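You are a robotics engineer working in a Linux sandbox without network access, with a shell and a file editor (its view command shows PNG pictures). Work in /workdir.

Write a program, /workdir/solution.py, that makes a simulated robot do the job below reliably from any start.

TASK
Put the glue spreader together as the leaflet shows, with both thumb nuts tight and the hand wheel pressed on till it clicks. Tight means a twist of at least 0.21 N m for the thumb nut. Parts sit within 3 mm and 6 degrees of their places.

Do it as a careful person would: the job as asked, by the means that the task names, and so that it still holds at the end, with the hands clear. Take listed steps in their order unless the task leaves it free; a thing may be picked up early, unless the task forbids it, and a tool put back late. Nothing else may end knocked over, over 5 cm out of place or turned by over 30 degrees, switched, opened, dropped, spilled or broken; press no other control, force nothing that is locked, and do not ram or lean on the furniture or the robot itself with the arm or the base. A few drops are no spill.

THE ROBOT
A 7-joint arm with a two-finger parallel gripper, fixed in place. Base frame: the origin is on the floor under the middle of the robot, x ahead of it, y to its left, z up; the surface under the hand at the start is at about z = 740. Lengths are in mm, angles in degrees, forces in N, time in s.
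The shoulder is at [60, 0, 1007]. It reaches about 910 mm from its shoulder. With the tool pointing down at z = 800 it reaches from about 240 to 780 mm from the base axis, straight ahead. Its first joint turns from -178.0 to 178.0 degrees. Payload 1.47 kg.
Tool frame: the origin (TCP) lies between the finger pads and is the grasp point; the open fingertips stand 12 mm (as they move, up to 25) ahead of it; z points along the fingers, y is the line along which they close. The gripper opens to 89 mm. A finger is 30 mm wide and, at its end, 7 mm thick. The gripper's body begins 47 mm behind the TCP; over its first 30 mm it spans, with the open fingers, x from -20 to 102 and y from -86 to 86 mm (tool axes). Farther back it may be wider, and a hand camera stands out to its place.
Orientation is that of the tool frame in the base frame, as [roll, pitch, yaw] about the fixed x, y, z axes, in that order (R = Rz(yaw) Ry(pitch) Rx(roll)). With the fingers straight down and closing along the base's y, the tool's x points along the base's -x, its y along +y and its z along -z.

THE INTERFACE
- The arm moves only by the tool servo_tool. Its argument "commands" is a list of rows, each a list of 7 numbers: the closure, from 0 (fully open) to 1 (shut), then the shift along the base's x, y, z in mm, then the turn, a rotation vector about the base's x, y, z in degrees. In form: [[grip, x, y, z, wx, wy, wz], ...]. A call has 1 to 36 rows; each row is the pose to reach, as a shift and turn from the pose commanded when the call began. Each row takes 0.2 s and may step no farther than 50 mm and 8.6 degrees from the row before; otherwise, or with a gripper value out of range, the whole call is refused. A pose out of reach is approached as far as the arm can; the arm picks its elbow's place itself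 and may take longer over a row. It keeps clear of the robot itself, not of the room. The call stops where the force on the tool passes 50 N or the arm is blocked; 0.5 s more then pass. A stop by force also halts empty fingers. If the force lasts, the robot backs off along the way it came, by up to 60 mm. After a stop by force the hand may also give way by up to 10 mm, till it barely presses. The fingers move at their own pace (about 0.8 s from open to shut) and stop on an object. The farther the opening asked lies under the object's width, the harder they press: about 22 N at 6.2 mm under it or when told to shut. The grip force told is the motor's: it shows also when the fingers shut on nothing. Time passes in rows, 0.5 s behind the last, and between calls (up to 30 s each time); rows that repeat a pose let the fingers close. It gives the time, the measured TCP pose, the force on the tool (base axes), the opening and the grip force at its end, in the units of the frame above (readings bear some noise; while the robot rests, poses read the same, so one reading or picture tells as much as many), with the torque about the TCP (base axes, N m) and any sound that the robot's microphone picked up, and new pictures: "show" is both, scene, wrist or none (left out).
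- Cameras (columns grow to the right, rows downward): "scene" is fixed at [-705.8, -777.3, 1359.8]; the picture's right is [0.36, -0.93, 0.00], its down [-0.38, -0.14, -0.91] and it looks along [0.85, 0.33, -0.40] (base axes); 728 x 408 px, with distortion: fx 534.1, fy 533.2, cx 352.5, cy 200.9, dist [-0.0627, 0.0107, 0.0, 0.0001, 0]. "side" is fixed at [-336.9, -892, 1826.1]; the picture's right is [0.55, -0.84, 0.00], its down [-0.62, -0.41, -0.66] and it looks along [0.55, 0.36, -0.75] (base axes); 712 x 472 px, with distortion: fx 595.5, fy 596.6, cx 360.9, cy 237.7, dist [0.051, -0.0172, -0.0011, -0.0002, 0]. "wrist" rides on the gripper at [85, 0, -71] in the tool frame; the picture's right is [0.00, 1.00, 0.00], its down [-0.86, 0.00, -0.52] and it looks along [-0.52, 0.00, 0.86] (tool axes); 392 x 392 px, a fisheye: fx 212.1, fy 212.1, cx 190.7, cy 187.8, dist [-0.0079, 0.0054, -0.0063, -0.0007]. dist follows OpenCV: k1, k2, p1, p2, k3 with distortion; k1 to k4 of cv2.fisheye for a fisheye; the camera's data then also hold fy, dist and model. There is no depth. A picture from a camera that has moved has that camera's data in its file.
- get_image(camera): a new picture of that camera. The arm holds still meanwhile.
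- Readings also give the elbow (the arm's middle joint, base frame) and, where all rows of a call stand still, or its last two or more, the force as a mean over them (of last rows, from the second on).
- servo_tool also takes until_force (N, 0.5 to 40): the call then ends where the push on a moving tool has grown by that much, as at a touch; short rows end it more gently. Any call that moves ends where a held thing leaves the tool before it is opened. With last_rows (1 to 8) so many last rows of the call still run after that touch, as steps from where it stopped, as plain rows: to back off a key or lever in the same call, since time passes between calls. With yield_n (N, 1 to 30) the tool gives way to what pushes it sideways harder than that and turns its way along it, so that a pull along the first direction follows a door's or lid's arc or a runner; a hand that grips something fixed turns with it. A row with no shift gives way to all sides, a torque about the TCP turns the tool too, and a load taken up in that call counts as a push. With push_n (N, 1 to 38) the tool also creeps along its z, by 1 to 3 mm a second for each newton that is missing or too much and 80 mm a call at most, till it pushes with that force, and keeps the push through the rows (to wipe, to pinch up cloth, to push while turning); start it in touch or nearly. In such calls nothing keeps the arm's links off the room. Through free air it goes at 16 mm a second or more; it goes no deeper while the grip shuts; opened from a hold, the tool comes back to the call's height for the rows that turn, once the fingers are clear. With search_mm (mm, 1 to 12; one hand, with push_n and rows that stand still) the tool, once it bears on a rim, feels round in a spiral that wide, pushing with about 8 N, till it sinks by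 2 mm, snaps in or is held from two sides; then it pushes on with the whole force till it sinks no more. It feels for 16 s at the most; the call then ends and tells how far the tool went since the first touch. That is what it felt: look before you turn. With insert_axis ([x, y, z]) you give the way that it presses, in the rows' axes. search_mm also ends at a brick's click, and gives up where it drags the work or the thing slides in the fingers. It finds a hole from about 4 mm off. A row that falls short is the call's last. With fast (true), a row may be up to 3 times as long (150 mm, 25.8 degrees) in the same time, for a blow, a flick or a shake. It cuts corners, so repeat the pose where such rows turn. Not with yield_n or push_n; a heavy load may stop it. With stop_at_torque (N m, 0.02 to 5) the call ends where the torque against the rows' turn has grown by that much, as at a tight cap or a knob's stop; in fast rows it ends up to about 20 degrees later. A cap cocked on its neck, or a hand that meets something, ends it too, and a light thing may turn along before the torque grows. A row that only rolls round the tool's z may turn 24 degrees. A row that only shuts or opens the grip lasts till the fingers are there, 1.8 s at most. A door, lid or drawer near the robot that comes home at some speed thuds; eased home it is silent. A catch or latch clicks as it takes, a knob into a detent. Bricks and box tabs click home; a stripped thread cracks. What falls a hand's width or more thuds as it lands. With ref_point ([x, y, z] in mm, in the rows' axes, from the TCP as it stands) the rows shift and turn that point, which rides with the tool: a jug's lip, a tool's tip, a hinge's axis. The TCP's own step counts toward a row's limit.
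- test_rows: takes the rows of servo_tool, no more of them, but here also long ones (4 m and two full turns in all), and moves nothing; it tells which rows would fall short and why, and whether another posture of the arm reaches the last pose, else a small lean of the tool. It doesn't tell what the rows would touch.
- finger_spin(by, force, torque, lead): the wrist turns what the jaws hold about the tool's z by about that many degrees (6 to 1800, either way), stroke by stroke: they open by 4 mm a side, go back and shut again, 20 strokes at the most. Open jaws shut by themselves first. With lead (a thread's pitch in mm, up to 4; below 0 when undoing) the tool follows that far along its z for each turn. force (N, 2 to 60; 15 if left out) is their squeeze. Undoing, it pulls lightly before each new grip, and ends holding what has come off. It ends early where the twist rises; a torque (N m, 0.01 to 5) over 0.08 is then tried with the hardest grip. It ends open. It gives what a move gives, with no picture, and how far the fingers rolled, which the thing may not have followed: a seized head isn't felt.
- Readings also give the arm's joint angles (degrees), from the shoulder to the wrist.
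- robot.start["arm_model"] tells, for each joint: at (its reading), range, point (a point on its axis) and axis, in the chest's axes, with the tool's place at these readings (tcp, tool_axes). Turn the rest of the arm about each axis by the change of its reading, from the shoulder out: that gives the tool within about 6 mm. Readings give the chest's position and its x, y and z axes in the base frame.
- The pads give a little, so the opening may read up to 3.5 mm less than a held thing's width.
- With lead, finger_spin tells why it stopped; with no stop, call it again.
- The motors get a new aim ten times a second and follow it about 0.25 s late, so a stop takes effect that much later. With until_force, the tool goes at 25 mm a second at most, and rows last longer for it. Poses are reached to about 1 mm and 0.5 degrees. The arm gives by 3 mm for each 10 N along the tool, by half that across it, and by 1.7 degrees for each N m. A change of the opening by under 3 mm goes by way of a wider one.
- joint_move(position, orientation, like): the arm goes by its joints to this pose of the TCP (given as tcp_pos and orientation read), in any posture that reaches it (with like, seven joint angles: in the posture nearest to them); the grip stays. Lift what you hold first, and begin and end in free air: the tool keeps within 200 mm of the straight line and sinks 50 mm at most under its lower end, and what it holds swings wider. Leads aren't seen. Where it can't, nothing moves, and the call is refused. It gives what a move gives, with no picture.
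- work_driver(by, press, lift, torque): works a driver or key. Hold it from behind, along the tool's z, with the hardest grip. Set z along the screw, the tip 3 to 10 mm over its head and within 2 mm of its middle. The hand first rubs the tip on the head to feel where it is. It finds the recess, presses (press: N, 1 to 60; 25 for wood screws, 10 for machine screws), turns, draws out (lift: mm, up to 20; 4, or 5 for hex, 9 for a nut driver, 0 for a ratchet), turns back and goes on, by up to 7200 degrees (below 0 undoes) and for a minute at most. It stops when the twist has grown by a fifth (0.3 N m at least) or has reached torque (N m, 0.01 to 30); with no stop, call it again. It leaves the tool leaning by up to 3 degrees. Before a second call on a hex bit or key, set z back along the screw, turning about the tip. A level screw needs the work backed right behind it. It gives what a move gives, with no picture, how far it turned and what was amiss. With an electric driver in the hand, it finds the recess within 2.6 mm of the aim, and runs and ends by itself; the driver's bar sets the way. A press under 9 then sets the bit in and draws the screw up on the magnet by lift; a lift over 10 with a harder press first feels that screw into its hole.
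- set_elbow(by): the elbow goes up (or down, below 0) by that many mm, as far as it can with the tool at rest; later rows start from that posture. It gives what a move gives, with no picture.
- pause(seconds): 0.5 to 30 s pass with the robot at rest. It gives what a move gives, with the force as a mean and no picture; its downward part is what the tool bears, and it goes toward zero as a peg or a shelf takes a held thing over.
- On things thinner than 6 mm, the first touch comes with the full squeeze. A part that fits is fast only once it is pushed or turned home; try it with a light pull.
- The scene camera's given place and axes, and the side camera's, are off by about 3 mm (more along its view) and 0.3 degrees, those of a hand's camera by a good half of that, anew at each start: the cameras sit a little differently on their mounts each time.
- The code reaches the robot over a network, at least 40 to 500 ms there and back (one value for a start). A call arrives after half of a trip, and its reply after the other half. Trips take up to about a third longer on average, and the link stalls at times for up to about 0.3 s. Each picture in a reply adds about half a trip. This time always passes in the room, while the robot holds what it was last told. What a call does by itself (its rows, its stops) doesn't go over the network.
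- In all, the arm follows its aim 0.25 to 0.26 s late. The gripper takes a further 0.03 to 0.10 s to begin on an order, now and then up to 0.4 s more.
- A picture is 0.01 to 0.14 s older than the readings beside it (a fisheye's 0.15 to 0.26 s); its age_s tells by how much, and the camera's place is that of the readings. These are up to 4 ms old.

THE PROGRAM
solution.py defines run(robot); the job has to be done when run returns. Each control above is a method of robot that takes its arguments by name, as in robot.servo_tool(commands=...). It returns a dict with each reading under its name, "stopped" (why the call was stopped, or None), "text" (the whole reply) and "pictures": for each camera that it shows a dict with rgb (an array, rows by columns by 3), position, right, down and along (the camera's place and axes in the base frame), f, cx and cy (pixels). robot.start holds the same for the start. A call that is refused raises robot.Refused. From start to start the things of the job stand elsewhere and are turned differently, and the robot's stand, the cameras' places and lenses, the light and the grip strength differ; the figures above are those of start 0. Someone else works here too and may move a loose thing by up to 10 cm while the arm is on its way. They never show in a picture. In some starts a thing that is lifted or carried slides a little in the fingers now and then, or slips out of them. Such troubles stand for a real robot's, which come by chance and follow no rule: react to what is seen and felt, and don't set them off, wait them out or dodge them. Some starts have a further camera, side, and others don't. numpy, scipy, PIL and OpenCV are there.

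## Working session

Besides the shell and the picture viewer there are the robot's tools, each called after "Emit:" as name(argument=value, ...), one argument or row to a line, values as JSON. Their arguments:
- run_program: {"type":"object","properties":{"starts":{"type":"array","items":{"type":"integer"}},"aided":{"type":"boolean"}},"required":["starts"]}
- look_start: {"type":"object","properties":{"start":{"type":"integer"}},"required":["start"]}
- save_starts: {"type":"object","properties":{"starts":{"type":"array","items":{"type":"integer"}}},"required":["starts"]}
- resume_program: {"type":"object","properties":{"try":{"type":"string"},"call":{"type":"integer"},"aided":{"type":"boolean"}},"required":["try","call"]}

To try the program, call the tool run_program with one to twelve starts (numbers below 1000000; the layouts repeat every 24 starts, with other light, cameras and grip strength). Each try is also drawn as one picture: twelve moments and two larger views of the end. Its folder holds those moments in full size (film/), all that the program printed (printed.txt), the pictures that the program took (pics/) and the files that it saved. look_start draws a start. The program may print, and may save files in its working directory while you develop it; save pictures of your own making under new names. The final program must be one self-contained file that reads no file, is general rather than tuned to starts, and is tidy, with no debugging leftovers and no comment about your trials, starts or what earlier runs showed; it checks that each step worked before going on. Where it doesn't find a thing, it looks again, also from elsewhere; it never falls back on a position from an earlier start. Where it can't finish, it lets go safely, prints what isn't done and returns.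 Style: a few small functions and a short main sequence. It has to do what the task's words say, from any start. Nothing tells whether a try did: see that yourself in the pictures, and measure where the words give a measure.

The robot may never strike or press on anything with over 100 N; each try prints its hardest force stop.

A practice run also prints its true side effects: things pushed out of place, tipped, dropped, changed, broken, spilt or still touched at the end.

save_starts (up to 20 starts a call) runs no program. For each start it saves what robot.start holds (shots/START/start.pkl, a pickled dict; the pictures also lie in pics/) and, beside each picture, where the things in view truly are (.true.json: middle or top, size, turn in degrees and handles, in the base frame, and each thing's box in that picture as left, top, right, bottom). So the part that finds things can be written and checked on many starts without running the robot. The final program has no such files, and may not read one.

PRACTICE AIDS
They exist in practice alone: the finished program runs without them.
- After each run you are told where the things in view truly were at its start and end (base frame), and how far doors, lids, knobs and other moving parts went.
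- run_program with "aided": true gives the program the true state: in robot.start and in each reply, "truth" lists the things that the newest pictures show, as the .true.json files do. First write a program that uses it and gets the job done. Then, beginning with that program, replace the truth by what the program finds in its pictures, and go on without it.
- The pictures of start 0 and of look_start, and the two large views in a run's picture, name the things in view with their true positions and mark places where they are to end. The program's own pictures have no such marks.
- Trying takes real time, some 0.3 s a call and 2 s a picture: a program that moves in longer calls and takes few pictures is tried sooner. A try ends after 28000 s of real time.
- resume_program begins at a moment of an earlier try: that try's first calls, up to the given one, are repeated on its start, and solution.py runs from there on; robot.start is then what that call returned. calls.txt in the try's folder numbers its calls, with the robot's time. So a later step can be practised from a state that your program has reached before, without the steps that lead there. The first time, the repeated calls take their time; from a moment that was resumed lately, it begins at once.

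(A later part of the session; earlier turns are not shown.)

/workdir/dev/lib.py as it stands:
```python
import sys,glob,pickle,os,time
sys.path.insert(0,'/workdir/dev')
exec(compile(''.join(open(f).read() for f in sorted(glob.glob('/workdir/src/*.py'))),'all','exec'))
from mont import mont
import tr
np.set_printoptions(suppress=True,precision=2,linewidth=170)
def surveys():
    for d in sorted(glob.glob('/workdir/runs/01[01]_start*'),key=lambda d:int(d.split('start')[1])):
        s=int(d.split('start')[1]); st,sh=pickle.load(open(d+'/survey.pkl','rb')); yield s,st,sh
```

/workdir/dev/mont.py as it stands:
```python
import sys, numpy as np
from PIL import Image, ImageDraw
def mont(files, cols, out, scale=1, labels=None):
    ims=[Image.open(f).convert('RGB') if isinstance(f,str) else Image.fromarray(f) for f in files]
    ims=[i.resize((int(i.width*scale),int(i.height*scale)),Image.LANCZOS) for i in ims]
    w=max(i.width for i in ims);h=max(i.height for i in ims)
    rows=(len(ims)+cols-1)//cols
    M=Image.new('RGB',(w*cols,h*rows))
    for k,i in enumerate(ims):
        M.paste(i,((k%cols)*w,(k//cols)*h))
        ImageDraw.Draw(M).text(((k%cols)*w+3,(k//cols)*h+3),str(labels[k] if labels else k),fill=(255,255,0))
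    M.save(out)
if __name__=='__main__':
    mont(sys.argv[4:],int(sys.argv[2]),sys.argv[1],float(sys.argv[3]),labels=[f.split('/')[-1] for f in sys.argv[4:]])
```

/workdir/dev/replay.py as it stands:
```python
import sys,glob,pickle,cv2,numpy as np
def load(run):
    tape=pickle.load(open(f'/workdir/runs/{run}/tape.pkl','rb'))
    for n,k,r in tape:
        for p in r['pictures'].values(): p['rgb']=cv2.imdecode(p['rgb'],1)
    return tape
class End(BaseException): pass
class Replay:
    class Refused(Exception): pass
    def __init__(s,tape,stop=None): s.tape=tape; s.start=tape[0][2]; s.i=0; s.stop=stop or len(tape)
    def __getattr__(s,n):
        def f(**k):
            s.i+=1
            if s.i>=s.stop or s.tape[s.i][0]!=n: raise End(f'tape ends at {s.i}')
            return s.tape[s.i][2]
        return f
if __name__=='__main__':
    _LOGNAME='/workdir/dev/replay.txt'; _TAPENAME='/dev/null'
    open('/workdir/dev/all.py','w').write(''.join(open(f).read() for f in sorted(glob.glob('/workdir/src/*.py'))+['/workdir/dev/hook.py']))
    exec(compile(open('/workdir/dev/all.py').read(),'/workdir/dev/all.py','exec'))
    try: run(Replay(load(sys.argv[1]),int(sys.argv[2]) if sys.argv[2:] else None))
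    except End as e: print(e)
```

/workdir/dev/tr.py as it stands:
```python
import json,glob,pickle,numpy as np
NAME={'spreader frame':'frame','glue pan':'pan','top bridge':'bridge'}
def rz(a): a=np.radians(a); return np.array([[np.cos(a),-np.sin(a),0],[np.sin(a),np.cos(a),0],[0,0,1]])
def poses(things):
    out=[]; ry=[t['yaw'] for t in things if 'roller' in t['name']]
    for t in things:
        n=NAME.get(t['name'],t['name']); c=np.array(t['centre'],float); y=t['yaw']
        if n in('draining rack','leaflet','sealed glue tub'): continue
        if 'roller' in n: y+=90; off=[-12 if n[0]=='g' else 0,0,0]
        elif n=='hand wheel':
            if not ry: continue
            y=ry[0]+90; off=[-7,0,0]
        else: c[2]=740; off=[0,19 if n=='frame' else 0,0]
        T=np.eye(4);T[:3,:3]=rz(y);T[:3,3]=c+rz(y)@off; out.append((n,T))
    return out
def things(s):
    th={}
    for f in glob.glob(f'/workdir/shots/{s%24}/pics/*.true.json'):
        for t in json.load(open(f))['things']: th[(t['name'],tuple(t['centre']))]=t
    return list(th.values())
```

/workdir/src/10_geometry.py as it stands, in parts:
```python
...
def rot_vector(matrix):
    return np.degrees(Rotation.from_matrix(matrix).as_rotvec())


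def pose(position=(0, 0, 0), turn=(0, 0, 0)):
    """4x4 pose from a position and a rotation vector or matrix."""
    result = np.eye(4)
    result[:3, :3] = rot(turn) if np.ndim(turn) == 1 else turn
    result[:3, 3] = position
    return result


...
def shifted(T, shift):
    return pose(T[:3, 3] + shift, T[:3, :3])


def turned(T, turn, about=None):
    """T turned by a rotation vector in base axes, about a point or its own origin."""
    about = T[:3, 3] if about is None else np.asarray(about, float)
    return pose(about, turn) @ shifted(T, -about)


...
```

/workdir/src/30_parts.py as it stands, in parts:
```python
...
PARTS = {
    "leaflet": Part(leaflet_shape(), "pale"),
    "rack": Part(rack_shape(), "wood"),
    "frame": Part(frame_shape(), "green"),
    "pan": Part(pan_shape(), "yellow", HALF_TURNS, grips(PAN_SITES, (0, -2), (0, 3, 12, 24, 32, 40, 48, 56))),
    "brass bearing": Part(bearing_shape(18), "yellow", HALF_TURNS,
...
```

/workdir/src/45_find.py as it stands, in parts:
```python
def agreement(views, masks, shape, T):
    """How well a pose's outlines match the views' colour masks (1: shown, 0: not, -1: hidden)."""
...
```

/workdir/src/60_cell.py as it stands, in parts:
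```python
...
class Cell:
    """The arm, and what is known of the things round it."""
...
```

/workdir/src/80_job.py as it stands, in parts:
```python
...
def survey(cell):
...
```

View /workdir/start0/pics/000_side.png

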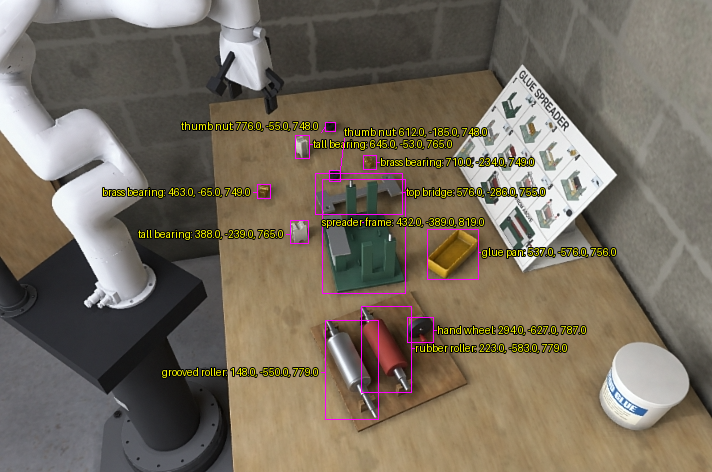

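```bash
cd /workdir && python3 dev/mont.py dev/m.png 4 1 runs/013_start15/pics/0{02,05,07,10,12,15,17,20}_wrist.png; grep -A70 ">> fit_part Step(name='grooved" runs/013_start15/log.txt | grep "^   #" | cut -c1-200 | head -60
```

```text
   #162 t=262 servo 6r g0.67 d[0.0, 0.0, 60.8]  -> [664.6, 75.2, 951.4] F [-1.0, 0.8, 0.2] w 29.7 joints allow a turn about the tool's z of: [170.0, -200.0]
   #163 t=265 servo 15r g0.67 d[-136.3, -414.8, 0.4]  -> [527.5, -340.3, 952.8] F [0.3, 0.6, 0.4] w 29.7 joints allow a turn about the tool's z of: [180.0, -210.0]
   #164 picture
   #165 t=267 servo 1r g0.33 d[0.0, 0.0, 0.0]  -> [527.5, -340.1, 952.4] F [-0.2, -0.6, 0.0] w 59.5 mean force: [-0.24, 0.07, 0.09] joints allow a turn about the tool's z of: [180.0, -210.0]
   #166 t=270 servo 8r g0.33 d[0.7, 0.3, -115.1]  -> [529.0, -339.1, 835.5] F [-0.1, -0.2, 0.3] w 59.5 joints allow a turn about the tool's z of: [180.0, -240.0]
   #167 picture
   #168 t=273 servo 12r g0.33 d[1.8, -6.4, -42.7] {'until_force': 8} -> [530.7, -345.2, 794.1] F [-0.1, 0.3, -0.5] w 59.5 joints allow a turn about the tool's z of: [180.0, -240.0]
   #169 t=274 servo 1r g0.33 d[0.1, -0.3, -1.3]  -> [531.0, -346.6, 793.0] F [0.3, 0.5, -0.1] w 59.5 joints allow a turn about the tool's z of: [180.0, -240.0]
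   #170 t=275 servo 1r g0.33 d[-0.2, 1.1, -0.2]  -> [531.1, -345.8, 792.9] F [-0.4, -0.5, 0.5] w 59.5 joints allow a turn about the tool's z of: [180.0, -240.0]
   #171 t=277 servo 1r g1.00 d[0.0, 0.0, 0.0]  -> [530.6, -345.1, 792.9] F [0.5, -0.6, 0.5] w 47.8 mean force: [0.02, 0.1, 0.45] joints allow a turn about the tool's z of: [180.0, -240.0]
   #172 t=279 servo 9r g1.00 d[0.0, 0.0, 25.0]  -> [530.5, -344.3, 817.5] F [0.0, 0.6, -3.9] w 47.8 joints allow a turn about the tool's z of: [180.0, -240.0]
   #173 picture
   #174 t=282 servo 9r g1.00 d[0.0, 0.0, 146.1]  -> [531.0, -344.6, 964.6] F [0.1, -0.7, -4.7] w 47.8 joints allow a turn about the tool's z of: [180.0, -210.0]
   #175 t=285 servo 12r g1.00 d[110.9, 334.9, -1.3]  -> [640.9, -9.6, 963.1] F [0.1, -0.1, -4.2] w 47.8 joints allow a turn about the tool's z of: [80.0, -290.0]
   #176 picture
   #177 t=288 servo 8r g1.00 d[0.5, 1.3, -58.6]  -> [643.1, -8.0, 903.2] F [0.3, -0.1, -3.5] w 47.8 joints allow a turn about the tool's z of: [80.0, -290.0]
   #178 picture
   #179 t=290 servo 1r g1.00 d[-1.6, -0.0, 1.0]  -> [640.9, -8.4, 904.4] F [-0.6, 0.5, -4.3] w 47.8 joints allow a turn about the tool's z of: [80.0, -290.0]
   #180 t=291 servo 1r g1.00 d[0.6, 0.4, -0.0]  -> [641.0, -8.4, 904.1] F [-0.5, 0.4, -4.0] w 47.8 joints allow a turn about the tool's z of: [80.0, -290.0]
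   #181 t=292 servo 1r g1.00 d[0.5, 0.4, 0.3]  -> [642.0, -8.0, 904.5] F [-0.2, -0.3, -3.6] w 47.8 joints allow a turn about the tool's z of: [80.0, -290.0]
   #182 t=293 servo 1r g1.00 d[-0.5, -0.0, -0.1]  -> [641.9, -7.9, 904.6] F [0.5, 0.4, -3.7] w 47.8 joints allow a turn about the tool's z of: [80.0, -290.0]
   #183 t=294 servo 1r g1.00 d[-0.4, -0.1, -0.2]  -> [641.1, -8.1, 905.5] F [1.2, 0.2, -4.4] w 47.8 joints allow a turn about the tool's z of: [110.0, -290.0]
   #184 t=294 servo 1r g1.00 d[0.4, 0.1, -1.1]  -> [641.2, -8.1, 903.4] F [0.5, -1.1, -4.4] w 47.8 joints allow a turn about the tool's z of: [80.0, -290.0]
   #185 t=295 servo 1r g1.00 d[0.3, 0.1, 1.0]  -> [642.0, -8.4, 905.3] F [1.1, -0.3, -4.1] w 47.8 joints allow a turn about the tool's z of: [80.0, -290.0]
   #186 t=296 servo 1r g1.00 d[-0.5, 0.4, -0.9]  -> [641.2, -7.2, 903.8] F [0.0, 0.3, -4.9] w 47.8 joints allow a turn about the tool's z of: [80.0, -290.0]
   #187 t=297 servo 1r g1.00 d[0.3, -0.8, 0.6]  -> [641.4, -8.6, 905.1] F [0.0, -0.4, -3.1] w 47.8 joints allow a turn about the tool's z of: [80.0, -290.0]
   #188 t=302 servo 20r g1.00 d[0.0, 0.2, -28.0] {'until_force': 6} -> [641.1, -7.5, 876.3] F [-0.9, -0.8, -4.7] w 47.8 joints allow a turn about the tool's z of: [110.0, -290.0]
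   #189 t=307 servo 20r g1.00 d[0.3, -0.8, -28.7] {'until_force': 6} -> [641.5, -8.0, 846.6] F [0.5, -0.2, -4.0] w 47.8 joints allow a turn about the tool's z of: [110.0, -300.0]
   #190 t=312 servo 20r g1.00 d[-0.0, -0.1, -28.6] {'until_force': 6} -> [641.0, -8.5, 818.3] F [0.1, -0.2, -4.3] w 47.8 joints allow a turn about the tool's z of: [110.0, -300.0]
   #191 t=313 servo 5r g1.00 d[0.5, 0.5, -6.1] {'until_force': 6} -> [642.0, -7.9, 812.7] F [-0.3, 0.4, -2.2] w 47.8 joints allow a turn about the tool's z of: [110.0, -300.0]
   #192 t=314 servo 1r g0.37 d[0.0, 0.0, 0.0]  -> [642.1, -7.9, 812.9] F [0.4, -0.6, 0.2] w 55.8 mean force: [-0.34, 0.04, -0.4] joints allow a turn about the tool's z of: [110.0, -300.0]
   #193 t=317 servo 9r g0.37 d[1.1, 7.3, 44.4]  -> [643.3, -1.4, 857.8] F [0.1, -0.3, -0.2] w 55.8 joints allow a turn about the tool's z of: [110.0, -300.0]
   #194 picture
   #195 t=320 servo 7r g0.37 d[0.0, 0.0, 94.3]  -> [642.7, -1.8, 952.9] F [-0.2, 0.7, 0.2] w 55.8 joints allow a turn about the tool's z of: [80.0, -290.0]
   #196 t=324 servo 16r g0.37 d[-197.5, 256.0, -2.9]  -> [446.1, 255.8, 948.3] F [0.7, 0.1, 0.6] w 55.8 joints allow a turn about the tool's z of: [130.0, -210.0]
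   #197 picture
   #198 t=325 servo 1r g0.63 d[0.0, 0.0, 0.0]  -> [446.5, 255.5, 948.2] F [-0.6, -0.4, -0.1] w 33.2 mean force: [0.45, -0.1, 0.14] joints allow a turn about the tool's z of: [130.0, -210.0]
   #199 t=328 servo 8r g0.63 d[-1.0, -1.7, -105.2]  -> [444.6, 253.1, 842.7] F [-0.2, -0.3, 0.0] w 32.9 joints allow a turn about the tool's z of: [140.0, -220.0]
   #200 picture
   #201 t=331 servo 12r g0.63 d[0.8, 1.1, -44.7] {'until_force': 8} -> [446.4, 253.6, 798.4] F [-0.2, 0.3, 1.3] w 32.9 joints allow a turn about the tool's z of: [140.0, -260.0]
   #202 t=332 servo 1r g0.63 d[-1.0, 0.6, -0.4]  -> [444.2, 254.3, 798.4] F [-0.5, -1.2, 0.5] w 32.9 joints allow a turn about the tool's z of: [140.0, -260.0]
   #203 t=333 servo 1r g0.63 d[1.2, -0.1, -0.4]  -> [445.8, 255.2, 798.4] F [1.2, -1.1, -0.5] w 32.9 joints allow a turn about the tool's z of: [140.0, -260.0]
   #204 t=334 servo 1r g0.63 d[-0.4, -1.0, -0.4]  -> [445.4, 254.1, 797.4] F [0.1, 0.1, -0.2] w 32.9 joints allow a turn about the tool's z of: [140.0, -260.0]
   #205 t=336 servo 1r g1.00 d[0.0, 0.0, 0.0]  -> [445.2, 254.1, 797.2] F [-0.3, -0.2, 0.8] w 21.6 mean force: [-0.02, -0.13, -0.05] joints allow a turn about the tool's z of: [140.0, -260.0]
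   #206 t=338 servo 9r g1.00 d[0.0, 0.0, 25.0]  -> [445.0, 254.2, 822.3] F [-0.3, 0.7, -0.7] w 21.6 joints allow a turn about the tool's z of: [140.0, -220.0]
   #207 picture
   #208 t=341 servo 10r g1.00 d[0.0, 0.0, 160.8]  -> [445.3, 253.3, 984.1] F [0.4, 0.1, -0.5] w 20.7 joints allow a turn about the tool's z of: [130.0, -210.0]
   #209 t=345 servo 15r g1.00 d[183.3, -355.0, -1.2]  -> [628.6, -101.1, 983.4] F [-0.4, 0.2, -0.7] w 20.7 joints allow a turn about the tool's z of: [190.0, -180.0]
   #210 picture
```

View /workdir/dev/m.png

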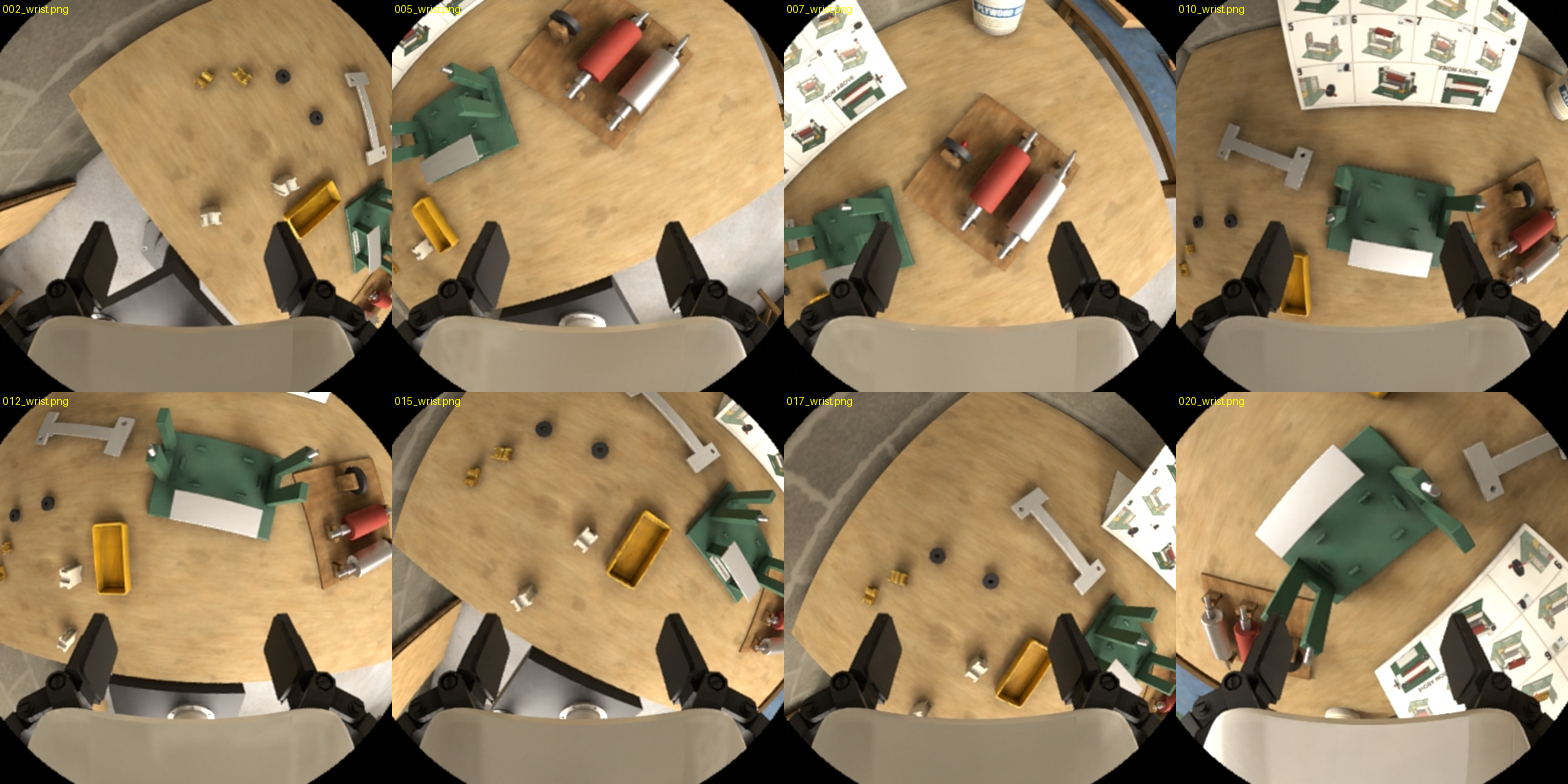

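```bash
cd /workdir && export OMP_NUM_THREADS=1 OPENBLAS_NUM_THREADS=1 && cat > dev/t3.py <<'E'
exec(open('/workdir/dev/lib.py').read())
import replay
tape=replay.load('013_start15')
cell=Cell(replay.Replay(tape))
_s=search
def search(views,masks,shape,*a):
    f=_s(views,masks,shape,*a); n=[n for n,p in PARTS.items() if p.shape is shape][0]
    print(n,[('%.2f'%s,T[:2,3].round().tolist(),'%.2f'%agreement(views,masks,shape,T)) for s,T in f[:9]])
    if n=='tall bearing':
        mont([np.dstack([(m==1)*255,(m==-1)*90,(m==-1)*90]).astype(np.uint8) for m in masks],3,'/workdir/dev/m.png')
    return f
survey(cell)
print(cell.bench_tint, cell.bench.tolist())
E
python3 dev/t3.py
```

```text
frame [('0.25', [644.0, -1.0], '0.55'), ('0.10', [634.0, 1.0], '0.42'), ('0.08', [622.0, 8.0], '0.35'), ('0.06', [615.0, 13.0], '0.30')]
leaflet [('0.36', [851.0, -81.0], '0.68'), ('0.21', [837.0, 7.0], '0.70'), ('0.10', [1006.0, -5.0], '0.45'), ('0.09', [805.0, -34.0], '0.61'), ('0.09', [889.0, 240.0], '0.48'), ('0.08', [809.0, 65.0], '0.55'), ('0.07', [831.0, -133.0], '0.52'), ('0.07', [821.0, 77.0], '0.53'), ('0.07', [-79.0, -506.0], '0.30')]
rubber roller [('0.44', [604.0, -312.0], '0.71'), ('0.44', [604.0, -312.0], '0.71')]
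pan [('0.41', [481.0, 170.0], '0.92')]
bridge [('0.64', [725.0, 253.0], '0.93'), ('0.18', [649.0, -682.0], '0.61'), ('0.16', [958.0, 143.0], '0.45'), ('0.14', [918.0, 163.0], '0.49'), ('0.13', [534.0, -683.0], '0.55'), ('0.12', [913.0, 188.0], '0.47'), ('0.09', [1005.0, 140.0], '0.45'), ('0.09', [711.0, -680.0], '0.47'), ('0.01', [449.0, 216.0], '0.09')]
tall bearing [('0.47', [445.0, 254.0], '0.78'), ('0.36', [350.0, -699.0], '0.63'), ('0.34', [350.0, -699.0], '0.64'), ('0.34', [352.0, -706.0], '0.66'), ('0.25', [300.0, 288.0], '0.42'), ('0.25', [300.0, 288.0], '0.42'), ('0.25', [300.0, 288.0], '0.42'), ('0.25', [300.0, 288.0], '0.42'), ('0.25', [300.0, 288.0], '0.42')]
brass bearing [('0.52', [433.0, 494.0], '0.80'), ('0.52', [433.0, 494.0], '0.79'), ('0.51', [433.0, 494.0], '0.79'), ('0.51', [433.0, 494.0], '0.79'), ('0.43', [495.0, 463.0], '0.74'), ('0.42', [495.0, 463.0], '0.74')]
thumb nut [('0.49', [586.0, 319.0], '0.68'), ('0.48', [586.0, 319.0], '0.68'), ('0.43', [570.0, 424.0], '0.65'), ('0.42', [570.0, 424.0], '0.64'), ('0.01', [226.0, 626.0], '0.02'), ('0.01', [226.0, 626.0], '0.03'), ('0.01', [371.0, -408.0], '0.11'), ('0.01', [541.0, -197.0], '0.03'), ('0.01', [369.0, -406.0], '0.08')]
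[ 0.46 -0.89 -1.3 ] [[210.0, 600.0], [220.0, 640.0], [300.0, 650.0], [990.0, 650.0], [1090.0, 550.0], [1090.0, -480.0], [1010.0, -690.0], [920.0, -720.0], [390.0, -690.0], [230.0, -670.0], [220.0, -650.0], [210.0, -120.0]]
```

View /workdir/dev/m.png

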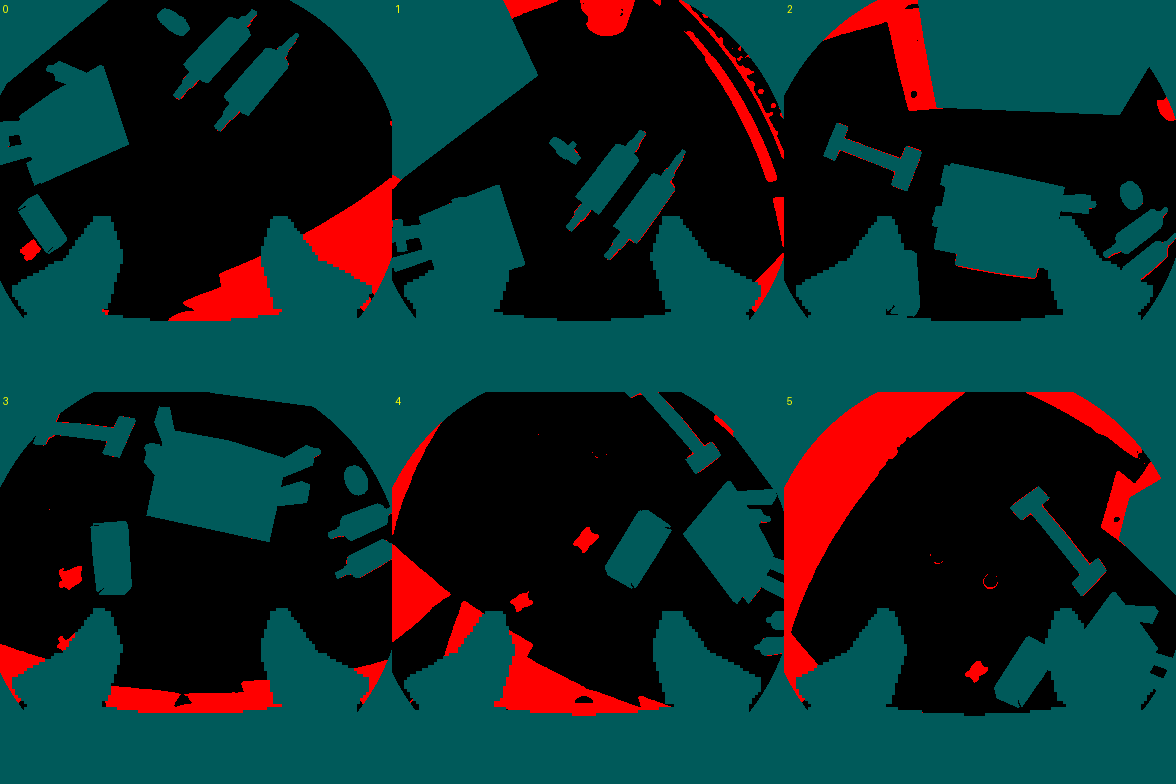

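```bash
cd /workdir && python3 dev/mont.py dev/m.png 5 0.43 $(for s in 0 1 2 3 4 5 6 7 8 9 10 11 12 13 14 15 16 17 18 19 20 21 22 23 24 25 26 27 28 29; do ls shots/$s/pics/*scene.png; done)
```

```text
(no output)
```

View /workdir/dev/m.png

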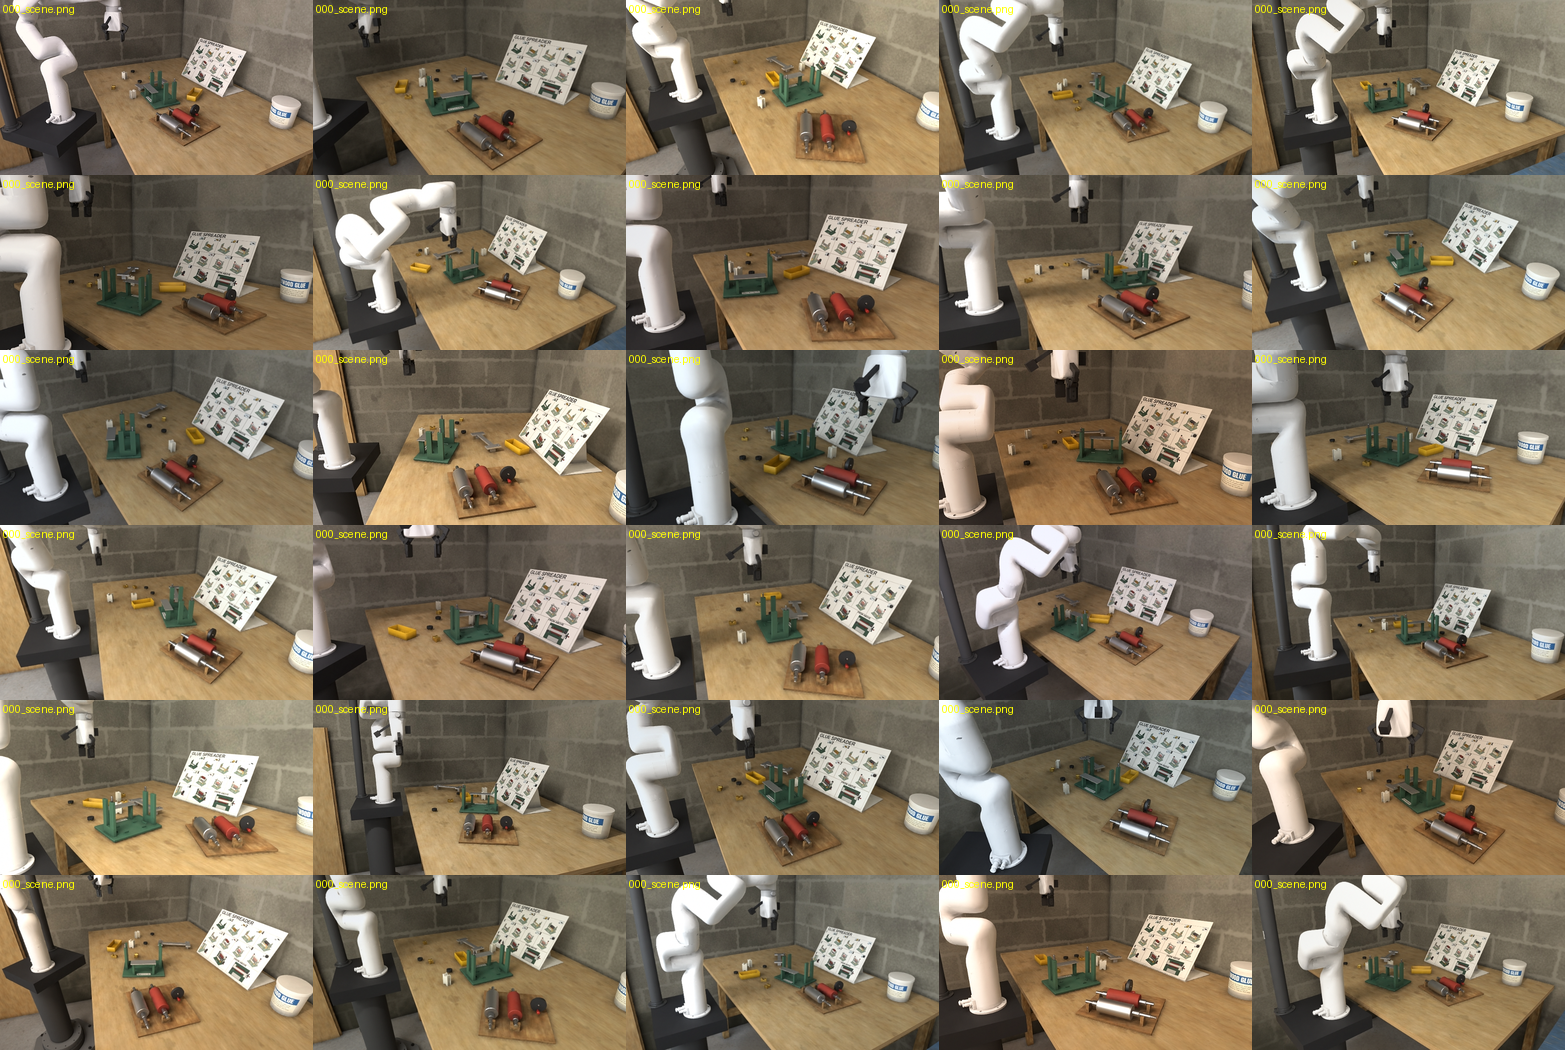

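```bash
cd /workdir && export OMP_NUM_THREADS=1 OPENBLAS_NUM_THREADS=1 && cat > dev/t4.py <<'E'
exec(open('/workdir/dev/lib.py').read())
import replay
tape=replay.load(sys.argv[1])
P=lambda r:pose(r["tcp_pos"], Rotation.from_euler("xyz", r["orientation"], True).as_matrix())
cmd=P(tape[0][2]); E=[]
for i,(n,k,r) in enumerate(tape[1:],1):
    if n=='get_image': continue
    if n=='joint_move': cmd=pose(k['position'],Rotation.from_euler("xyz", k["orientation"], True).as_matrix())
    elif n=='servo_tool':
        c=np.array(k['commands'][-1]); cmd=turned(shifted(cmd,c[1:4]),c[4:])
    M=P(r); e=np.r_[(M-cmd)[:3,3],rot_vector(M[:3,:3]@cmd[:3,:3].T)]
    if r['stopped']: print(i,'stopped',r['stopped'],e); cmd=M
    E.append(np.r_[i,e,r['contact_force']])
E=np.array(E)
for a in range(0,len(E),12): print(int(E[a,0]),E[a:a+12,1:7].mean(0),E[a:a+12,1:7].std(0))
E
python3 dev/t4.py 013_start15; grep -B1 -A3 -i "stopped" runs/013_start15/log.txt | cut -c1-330 | head -20
```

```text
82 stopped stopped in row 20: the force on the tool changed by as much as was asked; the commanded pose now lies on the row's line, as far along as the tool got [-0.48 -0.14  2.45  0.05  0.3  -0.12]
92 stopped stopped in row 6: the force on the tool changed by as much as was asked; the commanded pose now lies on the row's line, as far along as the tool got [-4.95  0.9  12.4   0.02  0.71  0.29]
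121 stopped stopped in row 10: the force on the tool changed by as much as was asked; the commanded pose now lies on the row's line, as far along as the tool got [-0.68 -0.06 18.81  0.04 -0.38  0.12]
131 stopped stopped in row 6: the force on the tool changed by as much as was asked; the commanded pose now lies on the row's line, as far along as the tool got [ 0.97 -0.58 26.25 -0.15  0.33 -0.3 ]
141 stopped stopped in row 7: the force on the tool changed by as much as was asked; the commanded pose now lies on the row's line, as far along as the tool got [-0.7  -0.1  25.75 -0.1   0.02  0.38]
146 stopped stopped in row 7: the force on the tool changed by as much as was asked; the commanded pose now lies on the row's line, as far along as the tool got [-0.5   0.54 25.07  0.02  0.29 -0.1 ]
222 stopped stopped in row 9: the force on the tool changed by as much as was asked; the commanded pose now lies on the row's line, as far along as the tool got [-0.2   0.19 21.12 -0.   -0.52 -0.3 ]
232 stopped stopped in row 7: the force on the tool changed by as much as was asked; the commanded pose now lies on the row's line, as far along as the tool got [ 1.15 -0.13 23.94  0.43  0.2   0.14]
1 [ 0.11  0.02 -0.17  0.01  0.06  0.03] [0.44 0.41 0.46 0.15 0.13 0.11]
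24 [-0.01  0.24 -0.08  0.14  0.02 -0.09] [0.34 0.49 0.46 0.12 0.08 0.12]
39 [ 0.15  0.09  0.05  0.01  0.02 -0.12] [0.46 0.39 0.37 0.16 0.15 0.13]
53 [-0.13 -0.32  0.3  -0.09 -0.09 -0.07] [0.33 0.43 0.6  0.1  0.12 0.13]
70 [ 0.61 -0.37  0.12 -0.02 -0.11 -0.07] [0.47 0.42 0.79 0.18 0.14 0.13]
83 [-2.32  0.65 -0.69  0.07  0.47  0.14] [1.58 0.65 4.   0.16 0.25 0.16]
95 [-0.27 -0.86  0.74 -0.08  0.09 -0.02] [1.   0.72 0.54 0.13 0.23 0.15]
110 [ 0.41 -0.25  1.3   0.05  0.07 -0.01] [0.82 0.31 5.36 0.12 0.25 0.13]
125 [ 0.43 -0.23  2.46  0.08  0.12 -0.17] [0.73 0.54 7.18 0.18 0.29 0.13]
137 [-0.15 -0.07  4.52  0.08 -0.15 -0.05] [0.54 0.35 9.35 0.13 0.22 0.13]
149 [ 0.37 -0.64 -0.6   0.02 -0.44  0.01] [0.34 0.3  0.48 0.17 0.17 0.06]
162 [ 0.13 -0.75 -0.28 -0.31 -0.39 -0.03] [0.5  0.54 0.62 0.16 0.14 0.17]
179 [ 0.62 -0.39 -0.66 -0.51 -0.19  0.01] [0.32 0.42 0.58 0.12 0.13 0.16]
191 [ 0.76 -0.13 -0.6  -0.13 -0.37 -0.11] [0.39 0.53 0.53 0.28 0.17 0.14]
206 [ 0.17  0.11 -0.99  0.18 -0.35 -0.19] [0.41 0.42 0.77 0.17 0.16 0.06]
221 [ 0.74 -0.16  3.48  0.33 -0.05  0.07] [0.48 0.34 8.55 0.16 0.27 0.23]
233 [-0.28  0.1   0.37 -0.07 -0.09 -0.05] [0.43 0.35 0.55 0.06 0.11 0.19]
   #81 t=145 servo 20r g1.00 d[0.0, 0.3, -27.3] {'until_force': 6} -> [626.1, -100.9, 891.8] F [0.1, -0.6, -1.1] w 20.8 joints allow a turn about the tool's z of: [210.0, -180.0]
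   #82 t=149 servo 20r g1.00 d[0.9, 0.1, -29.1] {'until_force': 6} -> [626.6, -100.4, 865.6] F [-3.6, 0.6, 0.3] w 20.8 joints allow a turn about the tool's z of: [210.0, -210.0] stopped in row 20: the force on the tool changed by as much as was asked; the commanded pose now lies on the row's line, as far along as the tool got
   #83 t=150 servo 1r g1.00 d[0.5, -0.3, 2.0]  -> [626.6, -100.4, 865.5] F [-4.6, 1.4, -2.0] w 20.8 joints allow a turn about the tool's z of: [210.0, -210.0]
   #84 t=151 servo 1r g1.00 d[0.5, -0.3, 0.0]  -> [626.4, -100.4, 865.6] F [-3.5, 0.8, -2.0] w 20.8 joints allow a turn about the tool's z of: [210.0, -210.0]
   #85 t=152 servo 1r g1.00 d[0.7, -0.3, -0.1]  -> [626.6, -100.3, 865.7] F [-7.4, 1.3, -0.3] w 20.8 joints allow a turn about the tool's z of: [210.0, -210.0]
--
   #91 t=158 servo 1r g1.00 d[0.7, -0.1, 0.6]  -> [626.5, -100.7, 864.9] F [-14.3, 3.5, 0.8] w 20.8 joints allow a turn about the tool's z of: [210.0, -210.0]
   #92 t=160 servo 15r g1.00 d[0.6, 0.0, -16.5] {'until_force': 6} -> [626.7, -100.8, 864.1] F [0.0, 0.5, 0.1] w 20.8 joints allow a turn about the tool's z of: [210.0, -210.0] stopped in row 6: the force on the tool changed by as much as was asked; the commanded pose now lies on the row's line, as far along as the tool got
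   #93 t=161 servo 1r g1.00 d[0.4, 0.1, 2.0]  -> [626.8, -101.1, 864.7] F [-2.3, 0.2, -2.0] w 20.8 joints allow a turn about the tool's z of: [210.0, -210.0]
   #94 t=162 servo 1r g1.00 d[0.3, 1.1, -0.0]  -> [626.9, -100.4, 865.7] F [-3.7, -0.6, -1.1] w 20.8 joints allow a turn about the tool's z of: [210.0, -210.0]
   #95 t=162 servo 1r g1.00 d[0.2, 0.4, -1.0]  -> [626.8, -100.4, 865.6] F [-4.9, -1.4, 0.2] w 20.8 joints allow a turn about the tool's z of: [210.0, -210.0]
--
>> feel_in 2.5
   #121 t=208 servo 20r g1.00 d[0.0, -0.0, -27.6] {'until_force': 6} -> [658.4, 76.9, 907.6] F [-1.1, 0.1, -0.3] w 20.8 joints allow a turn about the tool's z of: [170.0, -200.0] stopped in row 10: the force on the tool changed by as much as was asked; the commanded pose now lies on the row's line, as far along as the tool got
   #122 t=209 servo 1r g1.00 d[0.5, -0.4, 2.0]  -> [660.3, 76.1, 909.9] F [-0.6, 0.5, -0.6] w 20.8 joints allow a turn about the tool's z of: [170.0, -200.0]
   #123 t=210 servo 1r g1.00 d[-1.4, 0.4, 0.0]  -> [659.2, 76.4, 910.6] F [-0.1, -0.7, 0.0] w 20.8 joints allow a turn about the tool's z of: [170.0, -200.0]
   #124 t=211 servo 1r g1.00 d[-0.3, 0.1, -0.7]  -> [658.3, 76.8, 909.6] F [0.0, 0.1, -1.2] w 20.8 joints allow a turn about the tool's z of: [170.0, -200.0]
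--
   #130 t=217 servo 1r g1.00 d[0.0, 0.9, 0.1]  -> [658.4, 77.2, 910.1] F [-0.3, 0.2, -0.6] w 20.8 joints allow a turn about the tool's z of: [170.0, -200.0]
   #131 t=219 servo 20r g1.00 d[0.2, -0.3, -27.8] {'until_force': 6} -> [659.0, 77.1, 908.4] F [-0.2, -1.1, 0.6] w 20.8 joints allow a turn about the tool's z of: [170.0, -200.0] stopped in row 6: the force on the tool changed by as much as was asked; the commanded pose now lies on the row's line, as far along as the tool got
```

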